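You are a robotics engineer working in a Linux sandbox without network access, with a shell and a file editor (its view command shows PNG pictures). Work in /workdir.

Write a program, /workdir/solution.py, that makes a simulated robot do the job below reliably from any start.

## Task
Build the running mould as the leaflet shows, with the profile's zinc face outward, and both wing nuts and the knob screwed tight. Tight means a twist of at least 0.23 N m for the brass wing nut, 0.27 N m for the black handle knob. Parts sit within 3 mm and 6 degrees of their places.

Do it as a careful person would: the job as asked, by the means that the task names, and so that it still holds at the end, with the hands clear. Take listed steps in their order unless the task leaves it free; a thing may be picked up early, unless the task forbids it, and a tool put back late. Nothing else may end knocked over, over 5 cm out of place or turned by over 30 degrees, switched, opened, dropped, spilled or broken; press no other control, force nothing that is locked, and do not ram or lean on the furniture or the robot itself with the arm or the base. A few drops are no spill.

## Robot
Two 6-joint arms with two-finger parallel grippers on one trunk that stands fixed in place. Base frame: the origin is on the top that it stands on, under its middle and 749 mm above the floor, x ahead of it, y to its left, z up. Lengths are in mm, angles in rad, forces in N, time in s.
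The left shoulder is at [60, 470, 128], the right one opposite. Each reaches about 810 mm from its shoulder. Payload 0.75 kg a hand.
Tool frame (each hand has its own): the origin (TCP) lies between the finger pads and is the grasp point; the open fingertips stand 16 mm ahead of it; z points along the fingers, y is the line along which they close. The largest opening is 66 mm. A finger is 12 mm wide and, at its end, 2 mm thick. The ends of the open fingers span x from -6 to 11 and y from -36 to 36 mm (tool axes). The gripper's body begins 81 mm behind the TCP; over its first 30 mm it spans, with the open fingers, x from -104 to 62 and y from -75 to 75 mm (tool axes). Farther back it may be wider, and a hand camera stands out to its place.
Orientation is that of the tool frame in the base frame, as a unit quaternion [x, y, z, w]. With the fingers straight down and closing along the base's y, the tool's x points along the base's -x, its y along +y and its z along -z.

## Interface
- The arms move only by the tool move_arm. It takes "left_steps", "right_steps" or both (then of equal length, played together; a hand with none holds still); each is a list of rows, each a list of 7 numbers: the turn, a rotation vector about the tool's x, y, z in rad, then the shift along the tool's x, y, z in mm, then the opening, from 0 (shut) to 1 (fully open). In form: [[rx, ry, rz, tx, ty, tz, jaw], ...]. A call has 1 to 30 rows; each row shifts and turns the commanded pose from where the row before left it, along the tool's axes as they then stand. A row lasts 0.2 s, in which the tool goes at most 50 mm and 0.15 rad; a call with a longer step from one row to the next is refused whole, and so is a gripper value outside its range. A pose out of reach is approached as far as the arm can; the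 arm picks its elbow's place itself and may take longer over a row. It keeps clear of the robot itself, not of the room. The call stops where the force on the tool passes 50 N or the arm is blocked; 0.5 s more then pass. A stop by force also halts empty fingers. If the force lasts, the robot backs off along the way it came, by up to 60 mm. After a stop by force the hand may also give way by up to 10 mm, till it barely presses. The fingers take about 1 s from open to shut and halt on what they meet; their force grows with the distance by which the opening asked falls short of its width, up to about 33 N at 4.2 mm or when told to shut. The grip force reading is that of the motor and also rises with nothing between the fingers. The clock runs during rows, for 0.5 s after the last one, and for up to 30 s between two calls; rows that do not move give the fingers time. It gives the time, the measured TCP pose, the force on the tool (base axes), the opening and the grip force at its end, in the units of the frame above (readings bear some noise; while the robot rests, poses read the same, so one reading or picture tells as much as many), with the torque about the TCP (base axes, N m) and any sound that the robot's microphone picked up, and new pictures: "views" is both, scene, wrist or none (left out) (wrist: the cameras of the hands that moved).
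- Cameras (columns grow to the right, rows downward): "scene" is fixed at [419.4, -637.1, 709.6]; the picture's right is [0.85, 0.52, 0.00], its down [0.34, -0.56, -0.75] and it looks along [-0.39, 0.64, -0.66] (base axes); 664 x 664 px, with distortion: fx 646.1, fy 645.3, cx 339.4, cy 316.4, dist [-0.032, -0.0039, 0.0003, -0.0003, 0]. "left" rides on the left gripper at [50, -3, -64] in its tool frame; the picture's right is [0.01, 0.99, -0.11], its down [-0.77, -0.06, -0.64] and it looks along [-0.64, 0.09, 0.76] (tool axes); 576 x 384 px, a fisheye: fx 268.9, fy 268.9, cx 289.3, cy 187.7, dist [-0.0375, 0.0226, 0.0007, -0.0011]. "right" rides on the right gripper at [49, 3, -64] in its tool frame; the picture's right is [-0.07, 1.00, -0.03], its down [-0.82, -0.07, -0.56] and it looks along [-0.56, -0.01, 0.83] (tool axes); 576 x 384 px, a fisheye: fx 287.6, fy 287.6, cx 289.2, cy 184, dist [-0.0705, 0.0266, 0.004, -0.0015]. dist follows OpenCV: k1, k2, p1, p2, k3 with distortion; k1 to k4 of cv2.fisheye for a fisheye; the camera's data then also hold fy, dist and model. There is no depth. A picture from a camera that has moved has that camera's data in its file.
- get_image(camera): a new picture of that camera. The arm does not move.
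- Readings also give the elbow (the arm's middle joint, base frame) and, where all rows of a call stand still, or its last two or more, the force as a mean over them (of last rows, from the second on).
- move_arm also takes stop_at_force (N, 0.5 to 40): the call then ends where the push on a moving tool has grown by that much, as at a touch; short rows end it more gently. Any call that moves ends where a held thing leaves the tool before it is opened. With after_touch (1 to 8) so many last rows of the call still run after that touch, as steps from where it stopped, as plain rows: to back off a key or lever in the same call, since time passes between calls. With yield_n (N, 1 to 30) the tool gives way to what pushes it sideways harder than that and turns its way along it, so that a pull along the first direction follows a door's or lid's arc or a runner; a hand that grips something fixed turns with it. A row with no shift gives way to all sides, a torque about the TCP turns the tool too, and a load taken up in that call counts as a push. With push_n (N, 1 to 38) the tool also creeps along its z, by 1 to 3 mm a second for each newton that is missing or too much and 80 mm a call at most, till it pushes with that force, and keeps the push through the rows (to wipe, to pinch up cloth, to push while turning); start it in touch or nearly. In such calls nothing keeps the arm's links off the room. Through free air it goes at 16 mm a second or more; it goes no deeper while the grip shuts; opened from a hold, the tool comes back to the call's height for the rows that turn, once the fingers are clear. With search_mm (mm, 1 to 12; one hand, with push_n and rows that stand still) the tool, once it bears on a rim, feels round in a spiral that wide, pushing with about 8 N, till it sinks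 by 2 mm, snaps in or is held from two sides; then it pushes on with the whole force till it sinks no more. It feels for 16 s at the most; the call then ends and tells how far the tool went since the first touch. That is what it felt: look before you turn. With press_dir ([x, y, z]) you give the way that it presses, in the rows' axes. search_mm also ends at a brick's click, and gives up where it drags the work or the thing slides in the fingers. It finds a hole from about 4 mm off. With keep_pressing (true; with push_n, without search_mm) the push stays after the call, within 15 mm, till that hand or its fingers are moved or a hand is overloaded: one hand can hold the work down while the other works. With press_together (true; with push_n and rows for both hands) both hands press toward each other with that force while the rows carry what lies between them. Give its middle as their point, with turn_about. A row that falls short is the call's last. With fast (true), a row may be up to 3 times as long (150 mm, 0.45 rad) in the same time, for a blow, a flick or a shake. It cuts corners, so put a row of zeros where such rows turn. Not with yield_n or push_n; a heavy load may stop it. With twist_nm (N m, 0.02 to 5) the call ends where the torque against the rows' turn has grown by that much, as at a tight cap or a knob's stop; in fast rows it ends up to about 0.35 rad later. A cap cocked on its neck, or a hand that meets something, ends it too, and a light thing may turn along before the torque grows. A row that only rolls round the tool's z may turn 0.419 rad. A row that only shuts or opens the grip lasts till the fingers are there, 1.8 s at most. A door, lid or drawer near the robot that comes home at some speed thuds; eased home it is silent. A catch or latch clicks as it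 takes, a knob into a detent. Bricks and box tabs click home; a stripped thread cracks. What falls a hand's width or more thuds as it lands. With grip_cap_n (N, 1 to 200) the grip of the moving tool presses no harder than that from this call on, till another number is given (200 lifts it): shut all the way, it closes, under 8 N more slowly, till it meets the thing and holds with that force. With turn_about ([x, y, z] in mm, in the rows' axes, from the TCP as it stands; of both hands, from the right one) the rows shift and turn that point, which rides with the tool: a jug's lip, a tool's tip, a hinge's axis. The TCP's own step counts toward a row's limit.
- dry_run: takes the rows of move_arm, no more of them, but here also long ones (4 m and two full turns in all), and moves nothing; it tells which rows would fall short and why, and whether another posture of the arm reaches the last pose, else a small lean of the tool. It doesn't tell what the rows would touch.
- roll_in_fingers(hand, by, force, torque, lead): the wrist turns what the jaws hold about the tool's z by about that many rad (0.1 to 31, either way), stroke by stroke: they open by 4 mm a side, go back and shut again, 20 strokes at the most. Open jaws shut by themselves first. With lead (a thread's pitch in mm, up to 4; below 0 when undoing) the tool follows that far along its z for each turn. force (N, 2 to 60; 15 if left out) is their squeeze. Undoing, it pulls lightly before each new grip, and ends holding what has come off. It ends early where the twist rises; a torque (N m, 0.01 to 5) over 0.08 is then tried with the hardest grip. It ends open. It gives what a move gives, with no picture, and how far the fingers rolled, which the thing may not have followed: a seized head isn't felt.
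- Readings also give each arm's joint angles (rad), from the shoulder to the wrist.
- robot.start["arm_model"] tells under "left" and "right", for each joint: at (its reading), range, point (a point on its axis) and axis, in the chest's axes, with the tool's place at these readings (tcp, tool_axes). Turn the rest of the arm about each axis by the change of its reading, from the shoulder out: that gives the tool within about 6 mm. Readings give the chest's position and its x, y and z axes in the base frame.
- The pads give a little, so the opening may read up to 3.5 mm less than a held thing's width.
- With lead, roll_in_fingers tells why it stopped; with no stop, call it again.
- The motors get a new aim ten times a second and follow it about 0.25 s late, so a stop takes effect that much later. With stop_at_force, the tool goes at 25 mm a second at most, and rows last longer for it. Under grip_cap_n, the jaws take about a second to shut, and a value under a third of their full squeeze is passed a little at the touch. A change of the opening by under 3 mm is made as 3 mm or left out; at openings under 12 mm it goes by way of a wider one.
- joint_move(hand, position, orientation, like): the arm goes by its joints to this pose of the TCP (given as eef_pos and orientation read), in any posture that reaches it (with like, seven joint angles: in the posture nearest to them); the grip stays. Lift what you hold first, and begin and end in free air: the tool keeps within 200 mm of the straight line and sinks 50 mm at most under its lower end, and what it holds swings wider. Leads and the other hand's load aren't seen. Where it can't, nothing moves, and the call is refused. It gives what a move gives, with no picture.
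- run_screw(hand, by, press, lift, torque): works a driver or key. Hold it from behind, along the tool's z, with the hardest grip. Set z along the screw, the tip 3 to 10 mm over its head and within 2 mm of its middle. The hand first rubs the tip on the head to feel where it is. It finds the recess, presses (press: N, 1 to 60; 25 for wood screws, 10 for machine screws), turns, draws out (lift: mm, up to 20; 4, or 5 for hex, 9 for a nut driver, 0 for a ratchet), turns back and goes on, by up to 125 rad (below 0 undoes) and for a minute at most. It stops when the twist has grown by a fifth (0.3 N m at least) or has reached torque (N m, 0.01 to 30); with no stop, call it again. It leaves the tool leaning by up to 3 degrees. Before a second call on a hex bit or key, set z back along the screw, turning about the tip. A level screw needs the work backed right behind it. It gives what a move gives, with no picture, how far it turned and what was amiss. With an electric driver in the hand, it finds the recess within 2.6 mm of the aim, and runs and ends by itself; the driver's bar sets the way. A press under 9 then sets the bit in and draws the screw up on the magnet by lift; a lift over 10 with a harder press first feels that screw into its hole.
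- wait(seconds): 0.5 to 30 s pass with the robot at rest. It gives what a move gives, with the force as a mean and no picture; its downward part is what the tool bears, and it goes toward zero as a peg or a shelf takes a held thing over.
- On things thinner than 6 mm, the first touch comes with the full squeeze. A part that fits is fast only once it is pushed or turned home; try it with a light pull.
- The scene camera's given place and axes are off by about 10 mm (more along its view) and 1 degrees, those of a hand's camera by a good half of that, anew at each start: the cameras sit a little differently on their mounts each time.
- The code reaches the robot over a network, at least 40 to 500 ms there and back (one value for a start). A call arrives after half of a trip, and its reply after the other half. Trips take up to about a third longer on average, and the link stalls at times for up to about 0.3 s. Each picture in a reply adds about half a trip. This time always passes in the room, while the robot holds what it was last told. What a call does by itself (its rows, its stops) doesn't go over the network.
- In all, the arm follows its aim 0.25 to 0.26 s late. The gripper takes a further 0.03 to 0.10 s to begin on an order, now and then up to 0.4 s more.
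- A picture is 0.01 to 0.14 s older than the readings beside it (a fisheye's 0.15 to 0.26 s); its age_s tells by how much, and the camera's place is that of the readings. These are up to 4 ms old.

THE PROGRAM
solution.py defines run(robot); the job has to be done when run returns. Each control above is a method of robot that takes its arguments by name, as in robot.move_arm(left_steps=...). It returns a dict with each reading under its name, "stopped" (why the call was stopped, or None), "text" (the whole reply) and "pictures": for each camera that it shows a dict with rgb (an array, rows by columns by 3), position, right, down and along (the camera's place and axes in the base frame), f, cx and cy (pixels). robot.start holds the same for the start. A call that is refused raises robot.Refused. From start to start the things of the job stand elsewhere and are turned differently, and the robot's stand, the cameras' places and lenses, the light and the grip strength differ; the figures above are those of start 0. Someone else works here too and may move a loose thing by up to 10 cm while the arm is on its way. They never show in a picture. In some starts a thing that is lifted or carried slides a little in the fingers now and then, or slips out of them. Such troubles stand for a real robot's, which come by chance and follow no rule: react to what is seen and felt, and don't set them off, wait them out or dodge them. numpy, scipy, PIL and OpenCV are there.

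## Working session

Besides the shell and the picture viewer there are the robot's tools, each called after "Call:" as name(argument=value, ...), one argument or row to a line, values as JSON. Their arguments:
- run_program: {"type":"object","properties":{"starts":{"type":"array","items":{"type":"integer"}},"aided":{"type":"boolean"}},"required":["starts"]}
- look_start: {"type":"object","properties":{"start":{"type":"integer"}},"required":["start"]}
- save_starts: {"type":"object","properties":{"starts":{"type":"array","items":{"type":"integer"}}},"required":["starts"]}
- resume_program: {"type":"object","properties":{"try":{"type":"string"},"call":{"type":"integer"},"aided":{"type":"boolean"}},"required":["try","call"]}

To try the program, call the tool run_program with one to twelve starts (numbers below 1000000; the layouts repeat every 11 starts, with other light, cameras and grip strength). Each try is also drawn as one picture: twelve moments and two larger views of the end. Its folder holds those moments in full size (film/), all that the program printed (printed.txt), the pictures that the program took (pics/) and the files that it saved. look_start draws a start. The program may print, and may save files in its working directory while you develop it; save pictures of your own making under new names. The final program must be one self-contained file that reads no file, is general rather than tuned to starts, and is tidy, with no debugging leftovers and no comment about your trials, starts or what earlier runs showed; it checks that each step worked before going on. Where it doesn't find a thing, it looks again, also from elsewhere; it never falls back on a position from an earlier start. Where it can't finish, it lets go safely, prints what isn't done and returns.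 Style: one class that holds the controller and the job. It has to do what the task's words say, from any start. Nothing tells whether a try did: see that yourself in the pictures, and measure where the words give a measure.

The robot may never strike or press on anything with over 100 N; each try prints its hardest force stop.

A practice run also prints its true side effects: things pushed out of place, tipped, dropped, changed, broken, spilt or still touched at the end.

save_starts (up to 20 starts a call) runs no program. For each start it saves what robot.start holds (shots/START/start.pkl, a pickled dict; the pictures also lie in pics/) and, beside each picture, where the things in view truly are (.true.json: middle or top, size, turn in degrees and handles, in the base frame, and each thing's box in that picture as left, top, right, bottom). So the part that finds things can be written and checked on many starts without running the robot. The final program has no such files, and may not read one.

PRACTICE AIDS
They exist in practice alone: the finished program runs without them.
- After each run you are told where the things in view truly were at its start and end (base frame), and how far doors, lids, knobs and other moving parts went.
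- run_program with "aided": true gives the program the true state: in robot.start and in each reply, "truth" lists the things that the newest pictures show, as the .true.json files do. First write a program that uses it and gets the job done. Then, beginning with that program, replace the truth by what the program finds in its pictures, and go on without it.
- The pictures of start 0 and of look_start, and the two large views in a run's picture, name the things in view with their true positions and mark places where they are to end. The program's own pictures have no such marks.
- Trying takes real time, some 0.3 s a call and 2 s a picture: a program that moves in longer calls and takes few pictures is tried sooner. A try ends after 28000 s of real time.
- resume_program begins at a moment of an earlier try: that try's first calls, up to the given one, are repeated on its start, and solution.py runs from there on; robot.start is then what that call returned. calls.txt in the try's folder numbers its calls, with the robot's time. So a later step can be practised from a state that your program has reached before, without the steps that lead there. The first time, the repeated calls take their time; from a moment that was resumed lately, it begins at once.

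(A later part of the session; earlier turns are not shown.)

```bash
cd /workdir && cat src/03_edges.py src/04_calib.py
```

```text
# ---------------------------------------------------------------- edges in pictures


def fingers(tool, gap):
    return [Record(solid=solid, pose=tool @ at(y=side * gap / 2)) for side, solid in FINGERS.items()]


def open_field(lens, mount, gap):
    """Mask of the pixels that show neither the dark rim of the lens nor the hand's own fingers."""
    mask = np.ones(lens["rgb"].shape[:2], np.uint8)
    rows, columns = np.indices(mask.shape)
    radius = np.hypot(columns - lens["cx"], rows - lens["cy"]).astype(int)
    lit = np.bincount(radius.ravel(), blur(lens["rgb"], 1).max(2).ravel() > 16) / np.bincount(radius.ravel()).clip(1)
    mask[radius > np.flatnonzero(lit > 0.3).max(initial=0) - 4] = 0
    mix = np.linspace(0, 1, 9)[:, None, None, None]
    for finger in fingers(inv(mount), gap):
        for piece in finger.solid.pieces:
            points = carry(finger.pose, (mix * piece[:, None] + (1 - mix) * piece).reshape(-1, 3))
            points = points[points[:, 2] > 0.25 * norm(points, axis=1)]
            cv2.fillConvexPoly(mask, cv2.convexHull(project(lens, points).round().astype(np.int32)), 0)
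    return cv2.erode(mask, np.ones((7, 7)), borderValue=0)


def slopes(image):
    return [cv2.Scharr(image, -1, 1 - k, k) / 32 for k in (0, 1)]


def doubled(x, y):
    """A direction with its angle doubled, so that opposite directions count alike."""
    return np.stack([x * x - y * y, 2 * x * y], -1)


def prepare(view):
    """Adds to a view its colour slopes, the slope that mere grain gives, and a map of the edges' directions."""
    view.mask = open_field(view.lens, view.arm.mount, view.gap)
    view.tone = blur(view.lens["rgb"].astype(np.float32), 0.8)
    gain = cv2.dilate(view.mask, np.ones((3, 3))) / (blur(view.tone.mean(2), 8) + 20)
    view.slope = [slope * gain[..., None] for slope in slopes(view.tone)]
    energy = (np.dstack(view.slope)**2).sum(2)
    view.grain = 1.5 * np.median(energy[view.mask > 0])**0.5 + 0.004
    view.edges = doubled(*view.slope).sum(2) / (blur(energy, 1.5) + view.grain**2)[..., None]


def outline(view, part, screens):
    """The part's edge points that a view shows past the screens: places, pixels and normals in the picture."""
    solid, eye = part.solid, view.T[:3, 3]
    facing = (solid.normals * (carry(inv(part.pose), eye) - solid.points)[:, None]).sum(2) > 0
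    index = np.flatnonzero(np.where(solid.rounded, facing[:, 0] != facing[:, 1], facing.any(1)))
    points = carry(part.pose, solid.points[index])
    pixels = pixels_of(view, points)
    along = pixels_of(view, points + 0.1 * solid.tangents[index] @ part.pose[:3, :3].T) - pixels
    depth = norm(points - eye, axis=1)
    length = 10 * norm(along, axis=1) * depth / view.lens["f"]
    seen = (sample(view.mask, pixels[None])[0] > 0) & (length > 0.25)
    ahead = unit(points[seen] - eye) @ (view.balls[:, :3] - eye).T
    inside = norm(view.balls[:, :3] - eye, axis=1)**2 - ahead**2 < view.balls[:, 3]**2
    seen[seen] = ~(inside & (ahead > 0) & (ahead < depth[seen, None])).any(1)
    for screen in [part] + [thing for thing in screens + view.screens if thing is not part]:
        back = inv(screen.pose)
        seen[seen] = ~blocked(screen.solid, carry(back, points[seen]), carry(back, eye), -0.05 if screen is part else 0.3)
        if not seen.any():
            break
    points, pixels, across = points[seen], pixels[seen], unit(along[seen])[:, ::-1] * (1, -1)
    rates = np.stack([10 * ((pixels_of(view, points + 0.1 * axis) - pixels) * across).sum(1) for axis in np.eye(3)], 1)
    return Record(view=view, index=index[seen], points=points, pixels=pixels, across=across, rates=rates,
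                  length=length[seen].clip(0, 1))


def outlines(views, parts, screens):
    found = [outline(view, part, screens) for view in views for part in parts]
    return [edges for edges in found if len(edges.points) > 2]


def nearest_edges(edges, reach):
    """Offset (pixels) of the likeliest edge within reach of each point, and how distinct it is (0 to 1)."""
    view, across = edges.view, edges.across
    if view.slope is None:
        return np.zeros(len(across)), np.full(len(across), 0.7)
    offsets = np.arange(-np.ceil(reach) - 0.5, np.ceil(reach) + 0.6, 0.5)
    spots = edges.pixels[:, None] + offsets[:, None] * across[:, None]
    along = (across[:, ::-1] * (1, -1))[:, None]
    profile = norm(sum(sample(view.slope[k], spots + shift * along) * across[:, k, None, None]
                       for shift in (-1.5, 0, 1.5) for k in (0, 1)), axis=2) / 3
    left, top, right = profile[:, :-2], profile[:, 1:-1], profile[:, 2:]
    distinct = top**2 / (top**2 + view.grain**2) * ((top > left) & (top >= right))
    best = (distinct * top**0.3 * np.exp(-(offsets[1:-1] / reach)**2)).argmax(1)
    left, top, right, distinct = (a[np.arange(len(best)), best] for a in (left, top, right, distinct))
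    peak = 0.25 * (right - left) / np.maximum(2 * top - left - right, 1e-9)
    return offsets[best + 1] + peak.clip(-0.25, 0.25), distinct


def body_rates(edges, pivot):
    """Pixels by which each edge point moves along its normal as its part shifts and turns in a frame."""
    rates = edges.rates @ pivot[:3, :3]
    return np.hstack([rates, np.cross(carry(inv(pivot), edges.points), rates)])


def moved(pivot, step):
    return pivot @ nudge(np.eye(4), step) @ inv(pivot)


def agreement(found, pivot, moves, smear):
    """For each move of the outlines: how well the edges agree that fix them along the pivot's x, y and z (to 1)."""
    total, weight = np.zeros((len(moves), 3)), np.full(3, 1e-9)
    for edges in found:
        points = edges.points.astype(np.float32) @ moves[:, :3, :3].transpose(0, 2, 1) + moves[:, None, :3, 3]
        field = blur(edges.view.edges, smear) if smear else edges.view.edges
        response = (sample(field, pixels_of(edges.view, points)) * doubled(*edges.across.T)).sum(2)
        share = (edges.rates @ pivot[:3, :3])**2 * edges.length[:, None]
        total, weight = total + response @ share, weight + share.sum(0)
    return total / weight


def support(views, parts, screens):
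    """How well the pictures bear out the parts' poses: about 0 if they aren't there, and up to 1 if they are."""
    found = outlines(views, parts, screens)
    agree = agreement(found, parts[0].pose, np.eye(4, dtype=np.float32)[None], 0)[0]
    return (agree.min() + agree.mean()) / 2 * min(1, sum(len(edges.points) for edges in found) / 25)


def hunt(views, body, screens, smears=(3, 1.5, 1)):
    """Moves a body, within its spread, to where a random search finds its edges best borne out."""
    random = np.random.default_rng(0)
    found = outlines(views, body.parts, screens)
    best, scatter = np.zeros(6), np.diag(body.spread)
    for smear in smears:
        steps = np.vstack([best, best + random.normal(size=(200, 6)) @ scatter])
        moves = np.array([moved(body.pivot, step) for step in steps], np.float32)
        merit = agreement(found, body.pivot, moves, smear).mean(1) - 0.002 * ((steps / body.spread)**2).sum(1)
        elite = steps[np.argsort(-merit)[:12]]
        best, scatter = elite[0], 0.6 * np.linalg.cholesky(np.cov(elite.T) + 0.02 * scatter.T @ scatter).T
    body.step = best
    for part in body.parts:
        part.pose = moved(body.pivot, best) @ part.pose


def fit(views, bodies, screens, reaches=(4, 3, 2, 2), resize=False):
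    """Fits the bodies' edges to the views. Returns the covariance of their steps, and the factor on their size."""
    spread = np.r_[np.ravel([body.spread for body in bodies]), np.ravel([view.doubt for view in views]),
                   0.03 if resize else 1e-9]
    total = np.r_[np.ravel([body.step for body in bodies]), np.zeros(6 * len(views) + 1)]
    views = [Record(**vars(view), slots=6 * (len(bodies) + k) + np.arange(6)) for k, view in enumerate(views)]
    for reach in reaches:
        system = np.column_stack([np.diag(spread**-2), -total * spread**-2])
        for b, body in enumerate(bodies):
            for edges in outlines(views, body.parts, screens):
                miss, distinct = nearest_edges(edges, reach)
                weight = np.sqrt(distinct * edges.length / (1 + (3 * miss / reach)**2)) / 1.2
                rates = np.column_stack([body_rates(edges, body.pivot), -body_rates(edges, edges.view.T),
                                         (edges.rates * (edges.points - body.parts[0].pose[:3, 3])).sum(1)])
                add_rows(system, np.r_[6 * b:6 * b + 6, edges.view.slots, len(total) - 1], rates * weight[:, None], miss * weight)
        step = np.linalg.solve(system[:, :-1], system[:, -1])
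        total += step
        for view in views:
            view.T = moved(view.T, step[view.slots]) @ view.T
        for b, body in enumerate(bodies):
            body.step = total[6 * b:6 * b + 6]
            for part in body.parts:
                part.pose = moved(body.pivot, step[6 * b:6 * b + 6]) @ part.pose
                part.solid = resized(part.solid, 1 + step[-1]) if resize else part.solid
    return inv(system[:, :-1])[:6 * len(bodies), :6 * len(bodies)], 1 + total[-1]


def edge_plan(views, grid):
    """The directions of the edges that the views agree on at a level grid's height."""
    total, weight = np.zeros(grid.shape[:2] + (2,), np.float32), np.full(grid.shape[:2], 0.2, np.float32)
    for view in views:
        pixels = pixels_of(view, grid)
        drop = np.float32(max(view.T[2, 3] - grid[0, 0, 2], 1))
        share = sample(view.mask, pixels) * (drop / norm(grid - view.T[:3, 3].astype(np.float32), axis=2))**4
        direction = unit(doubled(*slopes(sample(view.tone, pixels))).sum(2))
        total += direction * (share * sample(norm(view.edges, axis=2), pixels))[..., None]
        weight += share
    return total / weight[..., None]


def correlate(plan, template):
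    return cv2.filter2D(plan, -1, template, borderType=cv2.BORDER_CONSTANT)


def sightings(views, solid, height, foot, low, high, turns):
    """The likeliest upright poses of a solid in a rectangle of the bench, by its level edges at one height."""
    step = 1.5
    grid = level_grid(low, high, foot + height, step)
    plan = blur(edge_plan(views, grid), 0.8)
    rim = (np.abs(solid.points[:, 2] - height) < 0.7) & (np.abs(solid.tangents[:, 2]) < 0.1)
    centre = at(*(solid.points[rim, :2].min(0) + solid.points[rim, :2].max(0)) / 2)
    half = int(norm(solid.points[rim, :2] - centre[:2, 3], axis=1).max() / step) + 2
    best, best_yaw = np.full(grid.shape[:2], -1.0), np.zeros(grid.shape[:2])
    for yaw in np.arange(90 if half > 20 else 1) * np.pi / 90:
        x, y, _ = (carry(at(yaw=yaw) @ inv(centre), solid.points[rim]) / step).round().astype(int).T + half
        template = np.zeros((2 * half + 1, 2 * half + 1, 2), np.float32)
        np.add.at(template, (y, x), -doubled(*(rot(2, yaw) @ solid.tangents[rim].T)[:2]))
        score = sum(correlate(plan[..., k], template[..., k]) for k in (0, 1))
        best, best_yaw = np.maximum(best, score), np.where(score > best, yaw, best_yaw)
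    for _ in range(30):
        cell = np.unravel_index(best.argmax(), best.shape)
        yield [at(*grid[cell][:2], foot, best_yaw[cell] + turn) @ inv(centre) for turn in turns]
        best[norm(grid - grid[cell], axis=2) < 20] = -1


def leaflet_foot(views, bench):
    """Pose of the leaflet's lower edge: a strip of paper that is paler than the bench before and beside it."""
    grid = level_grid((-520, -640), (680, 640), bench, 5)
    total, weight = np.zeros(grid.shape[:2], np.float32), np.full(grid.shape[:2], 0.5, np.float32)
    for name in {view.arm.name for view in views}:
        own = [(view, pixels_of(view, grid)) for view in views if view.arm.name == name]
        seen = np.array([sample(view.mask, pixels) > 0 for view, pixels in own])
        blue = np.log([sample(cv2.dilate(view.tone[..., 2], np.ones((3, 3))), pixels) + 5 for view, pixels in own])
        total += ((blue - np.median(blue[seen & (norm(grid - (130, 0, 0), axis=2) < 200)])).clip(0) * seen).sum(0)
        weight += seen.sum(0)
    best, spread = [], level_grid((-280, -280), (281, 281), 0, 5)
    for yaw in np.radians(np.arange(0, 360, 2)):
        x, y, _ = np.moveaxis(carry(at(yaw=-yaw), spread), 2, 0)
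        strip = (0 < y) & (y < 70)
        paper, before, beside = (correlate(total / weight, (area / area.sum()).astype(np.float32)) for area in (
            strip & (abs(x) < 205), (-40 < y) & (y < 0) & (abs(x) < 205), strip & (abs(abs(x) - 245) < 25)))
        away = grid - (130, 0, 0)
        facing = (unit(away) @ rot(2, yaw)[:, 1] > 0.5) & (norm(away, axis=2) < 520)
        score = (2 * paper - before - beside) * facing
        best.append((score.max(), *grid.reshape(-1, 3)[score.argmax()], yaw))
    return at(*max(best)[1:])


# ---------------------------------------------------------------- calibration on the bench's grain

# Postures of the right arm, mirrored for the left, that show its half of the bench and exercise every joint.
SURVEY = np.array([(0.99, 0.02, 1.54, -0.16, 1.74, -2.26), (1.11, -0.23, 1.88, -0.43, 1.78, -0.58),
                   (2.3, 0.05, 1.7, -0.95, 1.82, -0.89), (2.37, -0.16, 1.99, -0.44, 2.04, -1.14),
                   (2.39, -0.69, 2.19, -0.33, 1.19, 2.31), (1.44, -0.16, 1.78, 0.42, 2.0, 1.25),
                   (1.31, 0.45, 0.89, 0.56, 1.89, 1.82), (1.12, -0.04, 1.7, 0.59, 1.42, 2.57),
                   (0.83, -0.7, 2.2, 0.85, 1.47, 2.2), (0.93, -0.58, 1.92, 0.28, 1.49, 0.51)])
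# Spread of an arm's errors: joint zeros, give under weight, the camera's seat, the shoulder's seat.
ERROR_SPREAD = np.array([[0.015] * 3 + [0.04] * 3, [0.002] * 6, [5] * 3 + [0.006] * 3, [3] * 3 + [0.005, 0.005, 1e-6]])


def grain_marks(view):
    """Distinct marks in a view of the bench: where they seem to lie, their looks, and the rays to them."""
    corner = view.T[:2, 3] - 420
    grid = level_grid(corner, corner + 840, 0, 1)
    pixels = pixels_of(view, grid)
    grain = sample(blur(np.log(view.lens["rgb"].mean(2, dtype=np.float32) + 8), 0.7), pixels)
    grain -= blur(grain, 10)
    usable = cv2.erode(sample(view.mask, pixels) * (np.abs(grain) < 0.4), np.ones((13, 13)))
    usable[view.T[2, 3] < 0.4 * norm(grid - view.T[:3, 3], axis=2)] = 0
    picture = np.clip(128 + 500 * grain, 0, 255).astype(np.uint8)
    marks, looks = cv2.SIFT_create(contrastThreshold=0.02).detectAndCompute(picture, usable)
    best = sorted((i for i, mark in enumerate(marks) if mark.size < 14), key=lambda i: -marks[i].response)[:700]
    places = np.array([(*(marks[i].pt + corner - 0.25), 0) for i in best]).reshape(-1, 3)
    return Record(places=places, looks=looks[best] if best else None, rays=unit(carry(inv(view.T), places)),
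                  angles=np.radians([marks[i].angle for i in best]))


def shared_marks(a, b):
    """The rays of two views to the marks that both show, or None."""
    if min(len(a.places), len(b.places)) < 10:
        return None
    pairs = [(x.queryIdx, x.trainIdx) for x, y in cv2.BFMatcher().knnMatch(a.looks, b.looks, 2)
             if x.distance < 0.8 * y.distance]
    i, j = np.array(pairs, int).reshape(-1, 2).T
    likely = (norm(a.places[i] - b.places[j], axis=1) < 110) & (np.abs(wrap(a.angles[i] - b.angles[j])) < 0.4)
    i, j = i[likely], j[likely]
    if len(i) < 8:
        return None
    agree = cv2.findHomography(a.places[i, :2], b.places[j, :2], cv2.RANSAC, 2)[1].ravel() > 0
    return (a.rays[i[agree][:80]], b.rays[j[agree][:80]]) if agree.sum() >= 8 else None


def landing(view, rays, bench):
    """Where rays meet the bench, how that changes with the camera's pose, and a pixel's size there."""
    rays = rays @ view.T[:3, :3].T
    length = (bench - view.T[2, 3]) / rays[:, 2]
    lever = rays * length[:, None]
    shift = np.dstack([np.tile(np.eye(2), (len(rays), 1, 1)), -rays[:, :2] / rays[:, 2:]])
    size = length / view.lens["f"] / np.abs(rays[:, 2])**0.5
    return view.T[:2, 3] + lever[:, :2], np.dstack([shift, np.cross(lever[:, None], shift)]), size


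def joint_readings(arm, lens):
    return inverse(inv(arm.shoulder) @ camera_pose(lens) @ inv(arm.bracket))


def true_joints(errors, q, load=0.0):
    return q + errors[0] + errors[1] * weight_torque(q, load)


def true_camera(arm, errors, q):
    """The camera's pose at the joint readings q, and how it changes with each of the arm's errors."""
    base = nudge(arm.shoulder, errors[3])
    tool, points, axes = skeleton(true_joints(errors, q))
    camera = tool @ nudge(arm.bracket, errors[2])
    joints = np.hstack([np.cross(axes, camera[:3, 3] - points), axes]).T
    shoulder = np.eye(6)
    shoulder[:3, 3:] = np.cross(np.eye(3), camera[:3, 3]).T
    return base @ camera, np.hstack([joints, joints * weight_torque(q), np.kron(np.eye(2), tool[:3, :3]), shoulder])


def add_rows(system, columns, rates, misses):
    """Adds weighted rows, rates @ step = misses, to the normal equations in system."""
    system[np.ix_(columns, np.r_[columns, -1])] += rates.T @ np.column_stack([rates, misses])


def adjust(arms, views):
    """Finds the arms' errors and the views' poses; returns the bench's height and the marks that lie on it."""
    grain = [grain_marks(view) for view in views]
    links = [(i, j, rays) for i in range(len(views)) for j in range(i) if (rays := shared_marks(grain[i], grain[j]))]
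    count, bench = 6 * len(views) + 24 * len(arms) + 1, 0.0
    slots = {arm.name: 6 * len(views) + 24 * k + np.arange(24) for k, arm in enumerate(arms)}
    for doubt in (60, 30, 15, 8, 4, 2, 1, 0.6, 0.5, 0.5, 0.5):
        system, marks = np.zeros((count, count + 1)), [np.zeros((0, 2))]
        for i, j, rays in links:
            (p, one, a), (q, two, b) = landing(views[i], rays[0], bench), landing(views[j], rays[1], bench)
            size = np.hypot(a, b)
            one[:, :, 2] -= (p - q) * ((a / size)**2 / (views[i].T[2, 3] - bench))[:, None]
            two[:, :, 2] += (p - q) * ((b / size)**2 / (views[j].T[2, 3] - bench))[:, None]
            off = norm(p - q, axis=1) / size
            weight = 1 / (1 + (off / (2 * doubt))**2) / max(0.35, doubt / 2) / size
            rates = np.dstack([one, -two, (two - one)[:, :, 2]]) * weight[:, None, None]
            add_rows(system, np.r_[6 * i:6 * i + 6, 6 * j:6 * j + 6, count - 1], rates.reshape(-1, 13),
                     ((q - p) * weight[:, None]).ravel())
            if np.median(off) < 1:
                marks.append(p[off < 1])
        for k, view in enumerate(views):
            camera, rates = true_camera(view.arm, view.arm.errors, joint_readings(view.arm, view.lens))
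            trust = 1 / np.repeat([0.35, 0.001], 3)
            trust /= np.sqrt(1 + (norm(differ(camera, view.T) * trust) / (7 * doubt))**4)
            add_rows(system, np.r_[6 * k:6 * k + 6, slots[view.arm.name]],
                     np.hstack([np.eye(6), -rates]) * trust[:, None], differ(camera, view.T) * trust)
        for arm in arms:
            add_rows(system, slots[arm.name], np.diag(1 / ERROR_SPREAD.ravel()), -(arm.errors / ERROR_SPREAD).ravel())
        add_rows(system, [count - 1], np.array([[0.1]]), [-0.1 * bench])
        step = np.linalg.solve(system[:, :-1], system[:, -1])
        bench += step[-1]
        for k, view in enumerate(views):
            view.T = nudge(view.T, step[6 * k:6 * k + 6])
        for arm in arms:
            arm.errors = arm.errors + step[slots[arm.name]].reshape(4, 6)
            arm.mount, arm.base = nudge(arm.bracket, arm.errors[2]), nudge(arm.shoulder, arm.errors[3])
    return bench, np.vstack(marks)
```

```bash
cd /workdir && cat src/05_job.py src/10_motion.py
```

```text
# ---------------------------------------------------------------- the job

HALF_TURNS, ANY_TURN = np.arange(2) * np.pi, np.arange(12) * np.pi / 6
TILTS = np.radians([0, 10, -10, 20, -20, 30, -30])


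def kind(rim, least, foot=0, guesses=(0,), width=0, mass=0, holds=(), spins=HALF_TURNS, tilts=TILTS, alike=(0,), off=3.5):
    """How a kind of part is found and held.

    rim: height of the edges it is sought by; least: the support that shows it; foot: height at which it stands;
    guesses: turns that its rim doesn't tell apart; holds: where the fingertips go, with the hand at one of the spins
    and tilts, and the tool's axis off behind them; alike: turns that leave it as it was."""
    return Record(**locals())


KINDS = {
    "brace": kind(BRACE, 0.55, width=26, mass=0.04, holds=[(x, 0, 1.5) for x in (0, 20, -20, 40, -40)], alike=HALF_TURNS),
    "slipper": kind(TOP, 0.45, guesses=HALF_TURNS, width=40, mass=0.4, holds=[(0, y, 58) for y in (19, -19)],
                    spins=HALF_TURNS + np.pi / 2, tilts=TILTS[:3]),
    "stock": kind(TOP, 0.45, guesses=HALF_TURNS, width=18, mass=0.15, holds=[(x, 0, 62) for x in (90, 72, 108)]),
    "block": kind(24, 0.45),
    "pin": kind(73.7, 0.5, foot=4, width=17.7, mass=0.01, holds=[(0, 0, 60)], spins=ANY_TURN, alike=ANY_TURN),
    "plate": kind(80, 0.35, foot=4, width=5, mass=0.06, holds=[(-48, 0, 89)]),
    "knob": kind(40.2, 0.45, width=38, mass=0.04, holds=[(0, 0, 27)], spins=ANY_TURN, tilts=(0,), alike=ANY_TURN, off=0),
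    "nut": kind(9, 0.3, guesses=ANY_TURN[:6], width=16, mass=0.02, holds=[(0, 0, 1)], tilts=(0,), alike=ANY_TURN, off=0),
}


def new_part(name, scale, pose=at()):
    return Record(name=name, kind=KINDS[name], solid=resized(SHAPES[name], scale), pose=pose)


def place(parts, poses):
    for part, pose in zip(parts, poses):
        part.pose = pose


def brace_seat(side, z):
    return at(STUD_X / 2, side * STUD_Y / 2, z, np.arctan2(-side * STUD_Y, STUD_X))


# The leaflet's steps after the slipper: each part's seat on the slipper, the heights over that seat at which it
# enters something, and the twist (N m) to which it is screwed.
STEPS = [Record(name=name, kind=part, seat=seat, entries=entries, twist=twist) for name, part, seat, entries, twist in (
    ("stock", "stock", at(), (TOP, LAP), 0),
    ("pin", "pin", at(z=TOP - 58), (58,), 0),
    ("profile plate", "plate", at(119.7, -12, 0), (TOP,), 0),
    ("low brace", "brace", brace_seat(-1, TOP), (36,), 0),
    ("high brace", "brace", brace_seat(1, TOP + BRACE), (24,), 0),
    ("low wing nut", "nut", at(0, -STUD_Y, TOP + BRACE), (11,), 0.33),
    ("high wing nut", "nut", at(0, STUD_Y, TOP + 2 * BRACE), (11,), 0.33),
    ("knob", "knob", at(STUD_X, 0, TOP + 2 * BRACE), (12,), 0.38),
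)]


class MouldBuilder:
    """The controller of both arms, and the job."""

    def __init__(self, robot):
        self.robot, self.reply = robot, robot.start
        self.random = np.random.default_rng(0)
        self.arms = [self.new_arm("left", 1), self.new_arm("right", -1)]
        self.fixtures = [Record(solid=ARM_BASE, pose=arm.shoulder) for arm in self.arms]
        self.parts, self.mould, self.site = [], [], []
        self.bench, self.bench_edges, self.scale = 0.0, None, 1.0

    def new_arm(self, name, side):
        shoulder = at(60, 470 * side, 128)
        arm = Record(name=name, shoulder=shoulder, base=shoulder, mirror=np.array([-side, 1, 1, -side, 1, -side]),
                     errors=np.zeros((4, 6)), lead=SLACK / 3, opening=OPEN, held=None, grip=None, load=0.0)
        arm.aim = self.reading(arm)
        arm.q = self.joints(arm)
        arm.lens, arm.field = self.reply["pictures"][name], None
        arm.bracket = arm.mount = inv(arm.aim) @ camera_pose(arm.lens)
        return arm

    # ------------------------------------------------------------ readings

    def other(self, arm):
        return self.arms[arm is self.arms[0]]

    def reading(self, arm):
        turn = Rotation.from_quat(self.reply[arm.name + "_orientation"]).as_matrix()
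        return rigid(turn, self.reply[arm.name + "_eef_pos"])

    def joints(self, arm):
        return true_joints(arm.errors, inverse(inv(arm.shoulder) @ self.reading(arm)), arm.load)

    def tool(self, arm):
        return arm.base @ forward(self.joints(arm))

    def gap(self, arm):
        return self.reply[arm.name + "_finger_gap"]

    # ------------------------------------------------------------ planning

    def posture(self, arm, tool):
        """Joint angles that bring the tool to a pose, or None."""
        q = inverse(inv(arm.base) @ tool)
        return q if self.allowed(arm, q) else None

    def allowed(self, arm, q):
        within = all(np.all((LOW < angles) & (angles < HIGH)) for angles in (q, q - arm.errors[0]))
        return within and (rot(1, q[1]) @ UPPER_ARM)[0] + FOREARM * np.sin(q[1] + q[2]) > 95

    def balls(self, arm, q, gap=None):
        balls = arm_balls(q, max(self.gap(arm), arm.opening) if gap is None else gap)
        balls[:, :3] = carry(arm.base, balls[:, :3])
        return balls

    def room(self, balls, skip=(), others=MAST_BALLS):
        """Least distance of the balls from other balls and from all things but those to skip."""
        room = min(60, (cdist(balls[:, :3], others[:, :3]) - others[:, 3] - balls[:, 3:]).min())
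        for thing in self.fixtures + self.parts:
            local = (balls[:, :3] - thing.pose[:3, 3]) @ thing.pose[:3, :3]
            near = balls[np.maximum(thing.solid.low - local, local - thing.solid.high).max(1) - balls[:, 3] < room]
            if len(near) and not among(thing, skip):
                room = min(room, (distance_to(thing, near[:, :3]) - near[:, 3]).min())
        return room

    def clearance(self, arm, q):
        """Least distance of an arm and its load from everything else."""
        balls, other = self.balls(arm, q), self.other(arm)
        balls, upper_arm = balls[:-4], balls[-4:]
        if arm.held:
            balls = np.vstack([cloud(arm.held.solid, arm.base @ forward(q) @ arm.grip), balls])
        own = (cdist(balls[:-6, :3], upper_arm[:, :3]) - upper_arm[:, 3] - balls[:-6, 3:]).min()
        others = np.vstack([MAST_BALLS, self.balls(other, other.q) + (0, 0, 0, 15)])
        return min(own, (balls[:, 2] - balls[:, 3]).min() - self.bench, self.room(balls, [arm.held], others))

    def route(self, arm, goal):
        """Postures that lead to the goal with room to spare, or None."""
        ends = [(q, self.clearance(arm, q) - 1) for q in (arm.q, goal)]

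        def free(a, b):
            shares = np.linspace(0, 1, 3 + int(stride(b - a) / 15))
            for q in a + (b - a) * self.random.permutation(shares)[:, None]:
                if self.clearance(arm, q) < min(MARGIN, *(room + 0.08 * stride(q - end) for end, room in ends)):
                    return False
            return True

        if free(arm.q, goal):
            return [goal]
        near = [[arm.q], [goal]]
        for attempt in range(240):
            side = attempt % 2
            end = near[side][0]
            raised = inverse(at(z=self.random.uniform(20, 60 + 2 * attempt)) @ forward(end))
            via = raised + self.random.normal(size=6) * min(0.004 * attempt, 0.4) * (1, 1, 1, 1, 1, 2)
            if self.allowed(arm, via) and free(end, via):
                for partner in near[1 - side][:1] + near[1 - side][1:][-6:]:
                    if free(via, partner):
                        return [partner, via, goal] if side else [via, partner, goal]
                near[side].append(via)
        return None

    # ------------------------------------------------------------ motion

    def command(self, arm, q):
        """The pose to ask for, so that the joints come to rest at q."""
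        return arm.shoulder @ forward(q - arm.errors[0] - (arm.errors[1] + SAG) * weight_torque(q, arm.load))

    def play(self, arm, postures, **options):
        """Runs one row for each posture; returns why that was stopped, or None."""
        for first in range(0, len(postures), 30):
            batch = postures[first:first + 30]
            aims = [arm.aim] + [self.command(arm, q) for q in batch]
            steps = [differ(inv(a) @ b, np.eye(4)) for a, b in zip(aims, aims[1:])]
            rows = [[*step[3:].tolist(), *step[:3].tolist(), arm.opening / OPEN] for step in steps]
            self.reply = self.robot.move_arm(**{arm.name + "_steps": rows}, **options)
            arm.q, arm.aim = batch[-1], aims[-1]
            if arm.held:
                arm.held.pose = self.tool(arm) @ arm.grip
            if self.reply["stopped"]:
                arm.q = min(batch, key=lambda q: stride(q - arm.lead - self.joints(arm)))
                arm.aim = self.command(arm, arm.q)
                return self.reply["stopped"]
        return None

    def sweep(self, arm, a, b):
        """Rows from one posture to another that begin and end gently."""
        tools = [forward(q) for q in np.linspace(a, b, 9)]
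        steps = np.array([differ(one, two) for one, two in zip(tools, tools[1:])])
        count = 8 * max(norm(steps[:, :3], axis=1).max() / (22 if arm.held else 34), norm(steps[:, 3:], axis=1).max() / 0.135)
        pace = np.r_[0.3, 0.7, np.ones(max(0, int(count) - 1)), 0.7, 0.3]
        return list(a + (b - a) * (pace.cumsum() / pace.sum())[:, None])

    def glide(self, arm, postures):
        rows = []
        for a, b in zip([arm.q] + postures, postures):
            rows += self.sweep(arm, a, b) + [b] if stride(b - a) > 0 else [b]
        if self.play(arm, rows + rows[-1:]):
            self.resync(arm)
            raise RuntimeError(f"the {arm.name} arm was stopped on its way")

    def travel(self, arm, goal):
        route = self.route(arm, goal)
        if route is None:
            raise RuntimeError(f"the {arm.name} arm finds no free way")
        self.glide(arm, route)

    def resync(self, arm):
        """Makes the robot's commanded pose known again, in free air."""
        aim = self.command(arm, arm.q)
        try:
            self.reply = self.robot.joint_move(hand=arm.name, position=aim[:3, 3].tolist(),
                                               orientation=Rotation.from_matrix(aim[:3, :3]).as_quat().tolist(),
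                                               like=self.reply[arm.name + "_joint angles"])
            arm.aim = aim
        except self.robot.Refused:
            pass

    def park(self, arm):
        if stride(arm.q - PARKED * arm.mirror) > 0:
            self.travel(arm, PARKED * arm.mirror)
```

```bash
cd /workdir && cat src/11_sight.py src/12_plan.py src/99_run.py
```

```text
    # ------------------------------------------------------------ sight

    def imagine(self, arm, q):
        """The view from a posture, without its picture."""
        other = self.other(arm)
        balls = np.vstack([MAST_BALLS, self.balls(arm, q)[-10:], self.balls(other, self.joints(other))[-19:]])
        return Record(arm=arm, lens=arm.lens, mask=arm.field, slope=None, gap=self.gap(arm),
                      T=arm.base @ forward(q) @ arm.mount, doubt=np.repeat([0.5, 0.0015], 3), balls=balls,
                      screens=self.fixtures + fingers(self.tool(other), self.gap(other)))

    def look(self, arm):
        arm.lens = self.robot.get_image(camera=arm.name)["pictures"][arm.name]
        view = self.imagine(arm, true_joints(arm.errors, joint_readings(arm, arm.lens), arm.load))
        prepare(view)
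        return view

    def vantages(self, arm, target, distance, rise, count):
        """Free postures from which a hand's camera faces a target, within these distances and elevations."""
        arm.field = open_field(arm.lens, arm.mount, self.gap(arm))
        found = []
        for attempt in range(4000):
            along = rot(2, self.random.uniform(0, 2 * np.pi)) @ rot(1, self.random.uniform(*rise))[:, 0]
            right = unit(np.cross(along, UP))
            turn = np.column_stack([right, np.cross(along, right), along]) @ rot(2, self.random.uniform(0, 2 * np.pi))
            eye = target - along * (self.random.uniform(*distance) + attempt / 40)
            q = self.posture(arm, rigid(turn @ rot(0, -0.25), eye) @ inv(arm.mount))
            if q is not None and q[2] > 0.6 and abs(q[3]) < 1.7 and self.clearance(arm, q) > MARGIN + 8:
                found.append(q)
                if len(found) == count:
                    break
        return found

    def visit(self, arm, postures):
        """Goes to the first of the postures to which there is a way."""
        for q in postures[:4]:
            route = self.route(arm, q)
            if route:
                self.glide(arm, route)
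                return True
        return False

    def resting(self, parts, shift=2.0, turn=0.015, give=1.0):
        """Parts that stand on the bench together, as a body to fit."""
        first = parts[0]
        foot = self.bench + self.scale * first.kind.foot
        level = at(*first.pose[:2, 3], foot, yaw_of(first.pose)) @ inv(first.pose)
        for part in parts:
            part.pose = level @ part.pose
        lean = 0.02 if first.kind.foot else 0.0015 * give
        turn *= 12 if first.name == "nut" else 1
        return Record(parts=parts, pivot=at(*middle(first)[:2], foot, yaw_of(first.pose)), step=np.zeros(6),
                      spread=np.array([shift, shift, 0.5 * give, lean, lean, turn]))

    def gripped(self, arm):
        """The part in a hand, as a body to fit: it may slide and swing between the pads."""
        spread = np.array([2, 0.5, 2, 0.015, 0.05, 0.15 if arm.held.name == "nut" else 0.015])
        return Record(parts=[arm.held], pivot=self.tool(arm) @ PADS, step=np.zeros(6), spread=spread)

    def follow(self, views, body):
        """Fits a body near where it is believed to be; returns how well the pictures bear that out."""
        start, results = [part.pose for part in body.parts], []
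        for smears in ((), (3, 1.5, 1)):
            place(body.parts, start)
            hunt(views, body, self.parts, smears)
            fit(views, [body], self.parts)
            results.append((support(views, body.parts, self.parts), [part.pose for part in body.parts], body.step))
        merit, poses, body.step = max(results, key=lambda result: result[0])
        place(body.parts, poses if merit > body.parts[0].kind.least else start)
        return merit

    def guesses(self, part, views, low, high):
        """Lists of poses at which a part may stand, the likeliest first."""
        foot = self.bench + self.scale * part.kind.foot
        if part.name == "plate":
            block = self.named("block")[0]
            yield [block.pose @ at(x * self.scale, 0, 0, turn) for x in (-15, 15) for turn in HALF_TURNS]
            return
        rivals = self.fixtures + [other for other in self.parts if other is not part and not other.kind.foot
                                  and not (part.kind.foot and other.name == "block")]
        for poses in sightings(views, part.solid, self.scale * part.kind.rim, foot, low, high, part.kind.guesses):
            centre = middle(Record(solid=part.solid, pose=poses[0]))
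            if norm(centre[:2]) > 45 and all(distance_to(thing, centre[None]) > 4 for thing in rivals):
                yield poses

    def find(self, part, views, low=(-230, -460), high=(410, 460)):
        """Seeks a part in a rectangle of the bench; returns whether it is there."""
        best = (-1, part.pose)
        for poses in islice(self.guesses(part, views, low, high), 6):
            near = sorted(views, key=lambda view: norm(view.T[:2, 3] - poses[0][:2, 3]))[:12]
            for part.pose in poses:
                best = max(best, (self.follow(near, self.resting([part])), part.pose), key=lambda trial: trial[0])
            if best[0] > 1.4 * part.kind.least:
                break
        part.pose = best[1]
        return best[0] > part.kind.least

    def gauge(self, views):
        """Finds the size of the parts, roughly, by a brace."""
        brace, trials = new_part("brace", 1), []
        for (pose,) in list(islice(self.guesses(brace, views, (-230, -460), (410, 460)), 2)):
            for scale in np.arange(0.88, 1.13, 0.02):
                brace = new_part("brace", scale, pose)
                body = self.resting([brace])
                body.spread[0] = 8
                hunt(views, body, [])
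                trials.append((support(views, [brace], []), scale))
        self.scale = max(trials, default=(0, 1.0))[1]

    def overlook(self, target):
        """Views from high over a place, taken by the nearest free hand."""
        arm = min(self.arms, key=lambda arm: (arm.held is not None, norm(arm.base[:3, 3] - target)))
        if not self.other(arm).held:
            self.park(self.other(arm))
        views = []
        for _ in range(4):
            postures = self.vantages(arm, np.r_[target[:2], 30], (260, 320), (1.05, 1.5), 12)
            postures.sort(key=lambda q: -min((stride(q - joint_readings(arm, view.lens)) for view in views), default=0))
            if self.visit(arm, postures):
                views.append(self.look(arm))
        return views

    def relocate(self, part):
        """Looks for a part that isn't where it was believed to be: round that place, then all over the bench."""
        centre = middle(part)
        if not (self.find(part, self.overlook(centre), centre[:2] - 270, centre[:2] + 270)
                or self.find(part, self.survey())):
            raise RuntimeError(f"the {part.name} is nowhere to be seen")

    def survey(self):
        views = []
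        for arm in self.arms:
            self.park(arm)
        for arm in self.arms:
            for q in SURVEY * arm.mirror:
                self.glide(arm, [q, q])
                views.append(self.look(arm))
                views[-1].bracket = inv(self.reading(arm)) @ camera_pose(arm.lens)
            self.park(arm)
        return views

    def calibrate(self, views):
        """Finds the arms' errors, the bench and the leaflet; returns whether the bench's grain sufficed."""
        for arm in self.arms:
            seats = [differ(view.bracket, arm.bracket) for view in views if view.arm is arm]
            arm.bracket = nudge(arm.bracket, np.median(seats, 0))
        self.bench, marks = adjust(self.arms, views)
        if len(marks) < 500:
            return False
        self.bench_edges = ConvexHull(marks).equations
        for view in views:
            prepare(view)
            view.doubt = np.repeat([0.1, 0.0003], 3)
        self.fixtures.append(Record(solid=LEAFLET, pose=leaflet_foot(views, self.bench) @ LEAFLET_LEAN))
        return True

    def take_stock(self, views):
        """Finds all parts and their size."""
        self.gauge(views)
        for name in ("brace", "brace", "slipper", "stock", "block", "pin", "plate", "knob", "nut", "nut"):
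            part = new_part(name, self.scale)
            if not self.find(part, views):
                self.relocate(part)
            self.parts.append(part)
        large = [part for part in self.parts if part.name in ("brace", "slipper", "stock")]
        self.scale *= fit(views, [self.resting([part]) for part in large], self.parts, resize=True)[1]
        for part in self.parts:
            part.solid = resized(SHAPES[part.name], self.scale)
        fit(views, [self.resting([part]) for part in self.parts], self.parts)

    def named(self, name):
        return [part for part in self.parts if part.name == name and not among(part, self.mould)]

    # ------------------------------------------------------------ choosing grips and places

    def sized(self, pose):
        return rigid(pose[:3, :3], self.scale * pose[:3, 3])

    def seats(self, step):
        """The poses that a step's part may take in the mould."""
        return [self.mould[0].pose @ self.sized(step.seat) @ at(yaw=turn) for turn in KINDS[step.kind].alike]

    def grasps(self, part):
        """Tool poses in the part's frame, each with a mark against it."""
        for (rank, hold), spin, tilt in product(enumerate(part.kind.holds), part.kind.spins, part.kind.tilts):
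            tips = rigid(rot(2, spin) @ DOWN @ rot(1, tilt), self.scale * np.array(hold) + (0, 0, 5 * abs(tilt)))
            yield tips @ at(-part.kind.off, 0, -TIPS), 0.15 * ((rank + 1) // 2) + 1.5 * abs(tilt)

    def awkwardness(self, arm, tool, part, lift, limit):
        """How hard it is to bring a hand straight down to a pose at a part: from 0, and infinite over the limit."""
        if limit < 0 or norm(tool[:3, 3] - HAND * tool[:3, 2] - arm.base[:3, 3]) > 600:
            return np.inf
        low, high = self.posture(arm, at(z=5) @ tool), self.posture(arm, at(z=lift) @ tool)
        if low is None or high is None or stride(low - high) > 250 + 2 * lift:
            return np.inf
        cost = 5 * max(0, 0.9 - high[2])**2 + max(0, abs(low[5]) - 2.6)
        if cost > limit:
            return np.inf
        gap = self.scale * part.kind.width + 2 * SIDE_GAP
        room = self.room(np.vstack([self.balls(arm, q, gap)[:-4] for q in (low, (low + high) / 2, high)]), [part])
        return np.inf if room < 0 else cost + 3 * np.exp(-room / 1.5)

    def plan(self, part, seats, lift):
        """The best way to take a part where it stands and lower it onto one of the seats, or None."""
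        best = Record(cost=99)
        for (grasp, mark), arm in product(sorted(self.grasps(part), key=lambda pair: pair[1]), self.arms):
            mark += self.awkwardness(arm, part.pose @ grasp, part, 60, best.cost - mark - 0.1)
            for seat in seats if mark < best.cost else ():
                cost = mark + self.awkwardness(arm, seat @ grasp, part, lift + 25, best.cost - mark - 0.1)
                if cost < best.cost:
                    best = Record(cost=cost, arm=arm, grasp=grasp, seat=seat)
        return best if best.cost < 99 else None

    def plan_step(self, step, part):
        return self.plan(part, self.seats(step), self.scale * step.entries[0])

    def on_bench(self, points):
        """How far points lie within the part of the bench that was seen."""
        return -(points[..., :2] @ self.bench_edges[:, :2].T + self.bench_edges[:, 2]).max(-1)

    def stake_out(self, pose):
        self.site = [new_part(name, self.scale, pose) for name in ("slipper", "stock")]

    def in_the_way(self, part):
        """Whether a loose part stands on the site, or so near that the mould would keep the hand from it."""
        if part.name not in ("stock", "brace", "nut", "knob") or among(part, self.mould):
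            return False
        site = self.site[:1] if part.name == "stock" else self.site
        return any(distance_to(thing, carry(part.pose, part.solid.spots)).min() < 10
                   or distance_to(thing, middle(part)[None]) < 48 for thing in site)

    def rehearse(self, site):
        """What it would cost to build the mould with the slipper at this pose."""
        poses, slipper = [part.pose for part in self.parts], self.named("slipper")[0]
        self.stake_out(site)
        cost, self.mould = 0, [slipper]
        for part in filter(self.in_the_way, self.parts):
            cost, part.pose = cost + 1 + (part.name != "nut"), at(z=-1000)
        if site is not slipper.pose:
            move = self.plan(slipper, [site], 10)
            cost, slipper.pose = cost + (1 + move.cost if move else np.inf), site
        for step in STEPS:
            if cost == np.inf:
                break
            plans = [(self.plan_step(step, part), part) for part in self.named(step.kind)]
            plan, part = min(plans, key=lambda pair: pair[0].cost if pair[0] else np.inf)
            if plan is None and not part.kind.foot:
                cost, part.pose = cost + (part.pose[2, 3] > -1000), self.seats(step)[0]
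                plan = self.plan_step(step, part)
            cost, part.pose = cost + (plan.cost if plan else np.inf), self.seats(step)[0]
            self.mould.append(part)
        place(self.parts, poses)
        self.mould = []
        return cost

    def choose_site(self):
        """A pose for the slipper at which the mould has room and every part can be brought to it."""
        slipper = self.named("slipper")[0]
        sites = np.array([at(x, y, self.bench, yaw) for x, y, yaw in product(
            range(-40, 341, 15), range(-180, 181, 15), np.radians(range(0, 360, 10)))])

        def spread_out(points):
            return self.scale * np.array(points) @ sites[:, :3, :3].transpose(0, 2, 1) + sites[:, None, :3, 3]

        def strain(points, name, reach):
            shoulder = min((arm.base[:3, 3] for arm in self.arms), key=lambda p: norm(p - middle(self.named(name)[0])))
            return ((norm((spread_out(points) - shoulder)[..., :2], axis=2) - reach).clip(0) / 50)**2

        cost = (strain([(0, 0, 0), (70, -12, 0)], "pin", 500).sum(1)
                + strain([(82, 44, 0), (82, -44, 0)], "brace", 520).clip(0, 1.2).sum(1)
                + strain([(0, STUD_Y, 0), (0, -STUD_Y, 0), (STUD_X, 0, 0)], "knob", 480).clip(0, 1.2).sum(1))
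        feet = spread_out([(0, 100, 0), (0, -100, 0), (216, 0, 0)])
        studs = spread_out([(0, STUD_Y, 0), (0, -STUD_Y, 0), (STUD_X, 0, 0), (70, 0, 0)])
        keep = (cost < 7) & (self.on_bench(feet).min(1) > 0) & (norm(studs[..., :2], axis=2).min(1) > 85)
        sites, cost = sites[keep], cost[keep]
        border = spread_out([(x, y, 10) for x in (-20, 20) for y in range(-110, 111, 20)]
                            + [(x, y, 10) for x in range(-42, 229, 18) for y in (9, -9 - 14 * (x > 0))])
        room = norm(border[..., :2], axis=2).min(1) - 53
        for thing in self.fixtures + self.named("block"):
            room = np.minimum(room, distance_to(thing, border.reshape(-1, 3)).reshape(border.shape[:2]).min(1))
        tight = np.where(room > 6, 2 * np.exp(-room / 10), np.inf)
        for part in self.named("nut") + self.named("brace") + self.named("knob"):
            cost += norm((border - middle(part))[..., :2], axis=2).min(1) < 48
        trials = []
        self.stake_out(slipper.pose)
        if self.room(cloud(self.site[1].solid, slipper.pose), [p for p in self.parts if p.name != "block"]) > 10:
            trials.append((self.rehearse(slipper.pose), slipper.pose))
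        for k in np.argsort(cost + tight + self.random.uniform(0, 0.7, len(cost)))[:300]:
            if sum(trial[0] < np.inf for trial in trials) < 25:
                trials.append((self.rehearse(sites[k]) + tight[k], sites[k]))
        cost, site = min(trials, key=lambda trial: trial[0], default=(np.inf, None))
        if cost == np.inf:
            raise RuntimeError("there is no room to build the mould")
        self.stake_out(site)
        return site

    def choose_spot(self, part):
        """A plan that sets a part down clear of the site, where it can be taken to its seat."""
        home, mould = part.pose, self.mould
        step = [step for step in STEPS if step.kind == part.name][-len(self.named(part.name))]
        self.mould, found = mould or self.site[:1], []
        for attempt in range(6000):
            spot = at(*self.random.uniform((-100, -340), (340, 340)), self.bench, self.random.uniform(0, 2 * np.pi))
            ghost = new_part(part.name, self.scale, spot)
            balls = cloud(ghost.solid, spot)
            if (self.on_bench(balls).min() < 15 or abs(balls[:, 1]).max() > 355 or self.in_the_way(ghost)
                    or self.room(balls, [part]) < 45 - attempt / 200):
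                continue
            move, part.pose = self.plan(part, [spot], 10), spot
            onward, part.pose = move and self.plan_step(step, part), home
            if onward:
                found.append((move.cost + onward.cost, move))
            if len(found) == 8:
                break
        self.mould = mould
        if not found:
            raise RuntimeError(f"there is no place to set the {part.name} down")
        return min(found, key=lambda pair: pair[0])[1]


def run(robot):
    import pickle
    m = MouldBuilder(robot)
    views = m.survey()
    m.robot = None
    pickle.dump((m.__dict__, views), open("survey.pkl", "wb"))
```

```bash
cd /workdir && cat dev/h.py dev/dbg.py dev/det.py dev/site_.py dev/sub.py build.sh
```

```text
import glob,pickle,time,os,sys
exec(compile(''.join(open(f).read() for f in sorted(glob.glob('/workdir/src/*.py'))),'/workdir/dev/all.py','exec'))
open('/workdir/dev/all.py','w').write(''.join(open(f).read() for f in sorted(glob.glob('/workdir/src/*.py'))))
from common import tile
from lay import things
from PIL import Image
def raw(f):
    d,V=pickle.load(open(f,'rb'));m=MouldBuilder.__new__(MouldBuilder);m.__dict__=d;return m,V
def load(s): return raw(f'/workdir/dev/cal{s}.pkl')
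def truth(s):
    out=[]
    for t in things(s):
        k=[k for k in list(SHAPES)+['leaflet'] if t['name'].endswith(k)][0];out.append((k,at(*t['centre'][:2],t['foot_top_z'][0],np.radians(t['yaw'])),t['size']))
    sc=[z[0]/268 for k,p,z in out if k=='stock'][0]
    return [(k,p@at(-92.5*sc,7*sc) if k=='stock' else p) for k,p,z in out],sc
exec(open('/workdir/dev/dbg.py').read())
"""development hooks: logging, overlays, checkpoints.  exec'd after the sources."""
import pickle as _pk, time as _time, os as _os
from PIL import Image as _Image
np.set_printoptions(precision=2, suppress=True, linewidth=200)
DEG=np.array([1,1,1,57.3,57.3,57.3])
def draw(v,parts,k=2,show=None):
    im=cv2.resize((255*(v.lens['rgb']/255)**.7*(.7+.3*v.mask[...,None])).astype(np.uint8),None,fx=k,fy=k,interpolation=cv2.INTER_CUBIC)
    for e in outlines([v],show or parts,parts):
        for p in ((e.pixels+.5)*k-.5).round().astype(int): im[p[1],p[0]]=(0,255,255)
    return im
def slim(v): return Record(**{k:x for k,x in vars(v).items() if k not in('tone','slope','edges','mask')})
class Spy:
    def __init__(s,r,n=0): s.r=r;s.n=n;s.Refused=r.Refused;s.start=r.start;s.truth=None
    def __getattr__(s,k):
        def f(**a):
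            s.n+=1;r=getattr(s.r,k)(**a);s.truth=r.get('truth',s.truth)
            if r.get('stopped') and 'as much as was asked' not in r['stopped']: print('   !',s.n,k,r['stopped'][:160])
            extra=[l for l in r['text'].split('\n') if not l.startswith(('t:','left','right','chest','stopped','truth'))]
            if extra and k!='get_image': print('   ?',s.n,k,' | '.join(extra)[:300])
            return r
        return f
def hook(name,after):
    f=getattr(MouldBuilder,name)
    def g(self,*a,**k):
        r=f(self,*a,**k);after(self,r,*a,**k);return r
    setattr(MouldBuilder,name,g)
def xyzt(T): return np.r_[T[:3,3],np.degrees(yaw_of(T))].round(1)
def ckpt(m,tag):
    d=dict(m.__dict__,robot=None);_pk.dump((d,m.robot.n),open(f'ck_{m.robot.n}.pkl','wb'));print('== checkpoint',m.robot.n,tag,'t',m.reply['t'],'cpu %.0f'%_time.process_time())
def restore(robot,f):
    d,n=_pk.load(open(f,'rb'));m=MouldBuilder.__new__(MouldBuilder);m.__dict__=d;m.robot=Spy(robot,n) if robot else None
    for p in m.parts: p.kind=KINDS[p.name];p.solid=resized(SHAPES[p.name],m.scale)
    return m
from h import *
def ready(s):
    m,V=load(s);m.bench_edges=ConvexHull(m.marks).equations
    for v in V: v.gap=66;v.balls=MAST_BALLS;v.screens=list(m.fixtures);v.doubt=np.repeat([.1,.0003],3);prepare(v);v.arm.lens=v.lens;v.arm.field=None
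    m.fixtures.append(Record(solid=LEAFLET,pose=leaflet_foot(V,m.bench)@LEAFLET_LEAN));return m,V
if __name__=='__main__':
  hook('follow',lambda m,r,V,b:print('%.2f'%r,end=' '));hook('find',lambda m,r,p,*a:print(p.name+('' if r else ' LOST'),end='; '));MouldBuilder.relocate=lambda m,p:0
  for s in map(int,sys.argv[1:]):
    m,V=ready(s);T,sc=truth(s);t=time.time();hook('gauge',lambda m,r,V:setattr(m,'g',m.scale));m.take_stock(V)
    print('\n#',s,'%.0fs scale %.3f %.3f %.3f'%(time.time()-t,m.g,m.scale,sc),' '.join('%s %.0f/%.0f'%(p.name,*min((norm(p.pose[:2,3]-q[:2,3]),min(abs(np.degrees(wrap(yaw_of(p.pose)-yaw_of(q)+a))) for a in (HALF_TURNS if p.name in('brace','nut','block') else [0]))*(p.name not in('pin','knob'))) for k,q in T if k==p.name)) for p in m.parts))
    pickle.dump((m.__dict__,0),open(f'found{s}.pkl','wb'))
from h import *
W=np.full((3*300,4*400,3),255,np.uint8)
hook('rehearse',lambda m,r,s:m.C.append(r))
for s in range(11):
    m,_=raw(f'found{s}.pkl');m.site=[];m.C=[];t=time.time()
    for p in m.parts: p.kind=KINDS[p.name]
    S=m.choose_site();way=[p for p in m.parts if m.in_the_way(p)];print(s,'%.0fs'%(time.time()-t),len(m.C),'%.1f'%min(m.C),xyzt(S),[p.name for p in way],end=' ')
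    o=np.array([200+400*(s%4),190+300*(s//4)]);px=lambda p:(o-.4*np.array(p)[...,1::-1]).astype(np.int32)
    def dr(t,c):
        for b in t.solid.boxes: cv2.polylines(W,[cv2.convexHull(px(carry(t.pose,box(*b.T))))],True,c)
    for t in m.parts+m.fixtures: dr(t,(0,0,0))
    for t in m.site: dr(t,(0,160,0))
    g=level_grid((-250,-480),(450,480),0,5).reshape(-1,3);g=px(g[abs(m.on_bench(g))<3]);W[g[:,1],g[:,0]]=(255,0,255);cv2.circle(W,px([0,0,0]),21,(0,0,255));cv2.putText(W,str(s),o+[-190,-160],0,.8,(0,0,0))
    for p in way: p.pose=m.choose_spot(p).seat;dr(p,(255,0,0))
    m.mould=m.named('slipper');m.mould[0].pose=S
    for st in STEPS:
        pl,p=min([(m.plan_step(st,p),p) for p in m.named(st.kind)],key=lambda x:x[0].cost if x[0] else 99)
        if not pl:
            try: p.pose=m.choose_spot(p).seat;dr(p,(0,0,255));pl=m.plan_step(st,p);print('*',end='')
            except RuntimeError as e: print(e);break
        print('%s:%s%.1f/%d'%(p.name,pl.arm.name[0],pl.cost,round(np.degrees(np.arccos(-pl.grasp[2,2])))),end=' ');p.pose=pl.seat;m.mould.append(p)
    print()
Image.fromarray(W).save('a.png')
def sub(path,*pairs):
    path='/workdir/src/'+path+'.py' if '/' not in path else path
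    s=open(path).read()
    for a,b in zip(pairs[::2],pairs[1::2]):
        assert s.count(a)==1,(s.count(a),a)
        s=s.replace(a,b)
    open(path,'w').write(s)
#!/bin/sh
cd /workdir && cat src/*.py > solution.py && python3 -c "import ast;ast.parse(open('solution.py').read())"
```

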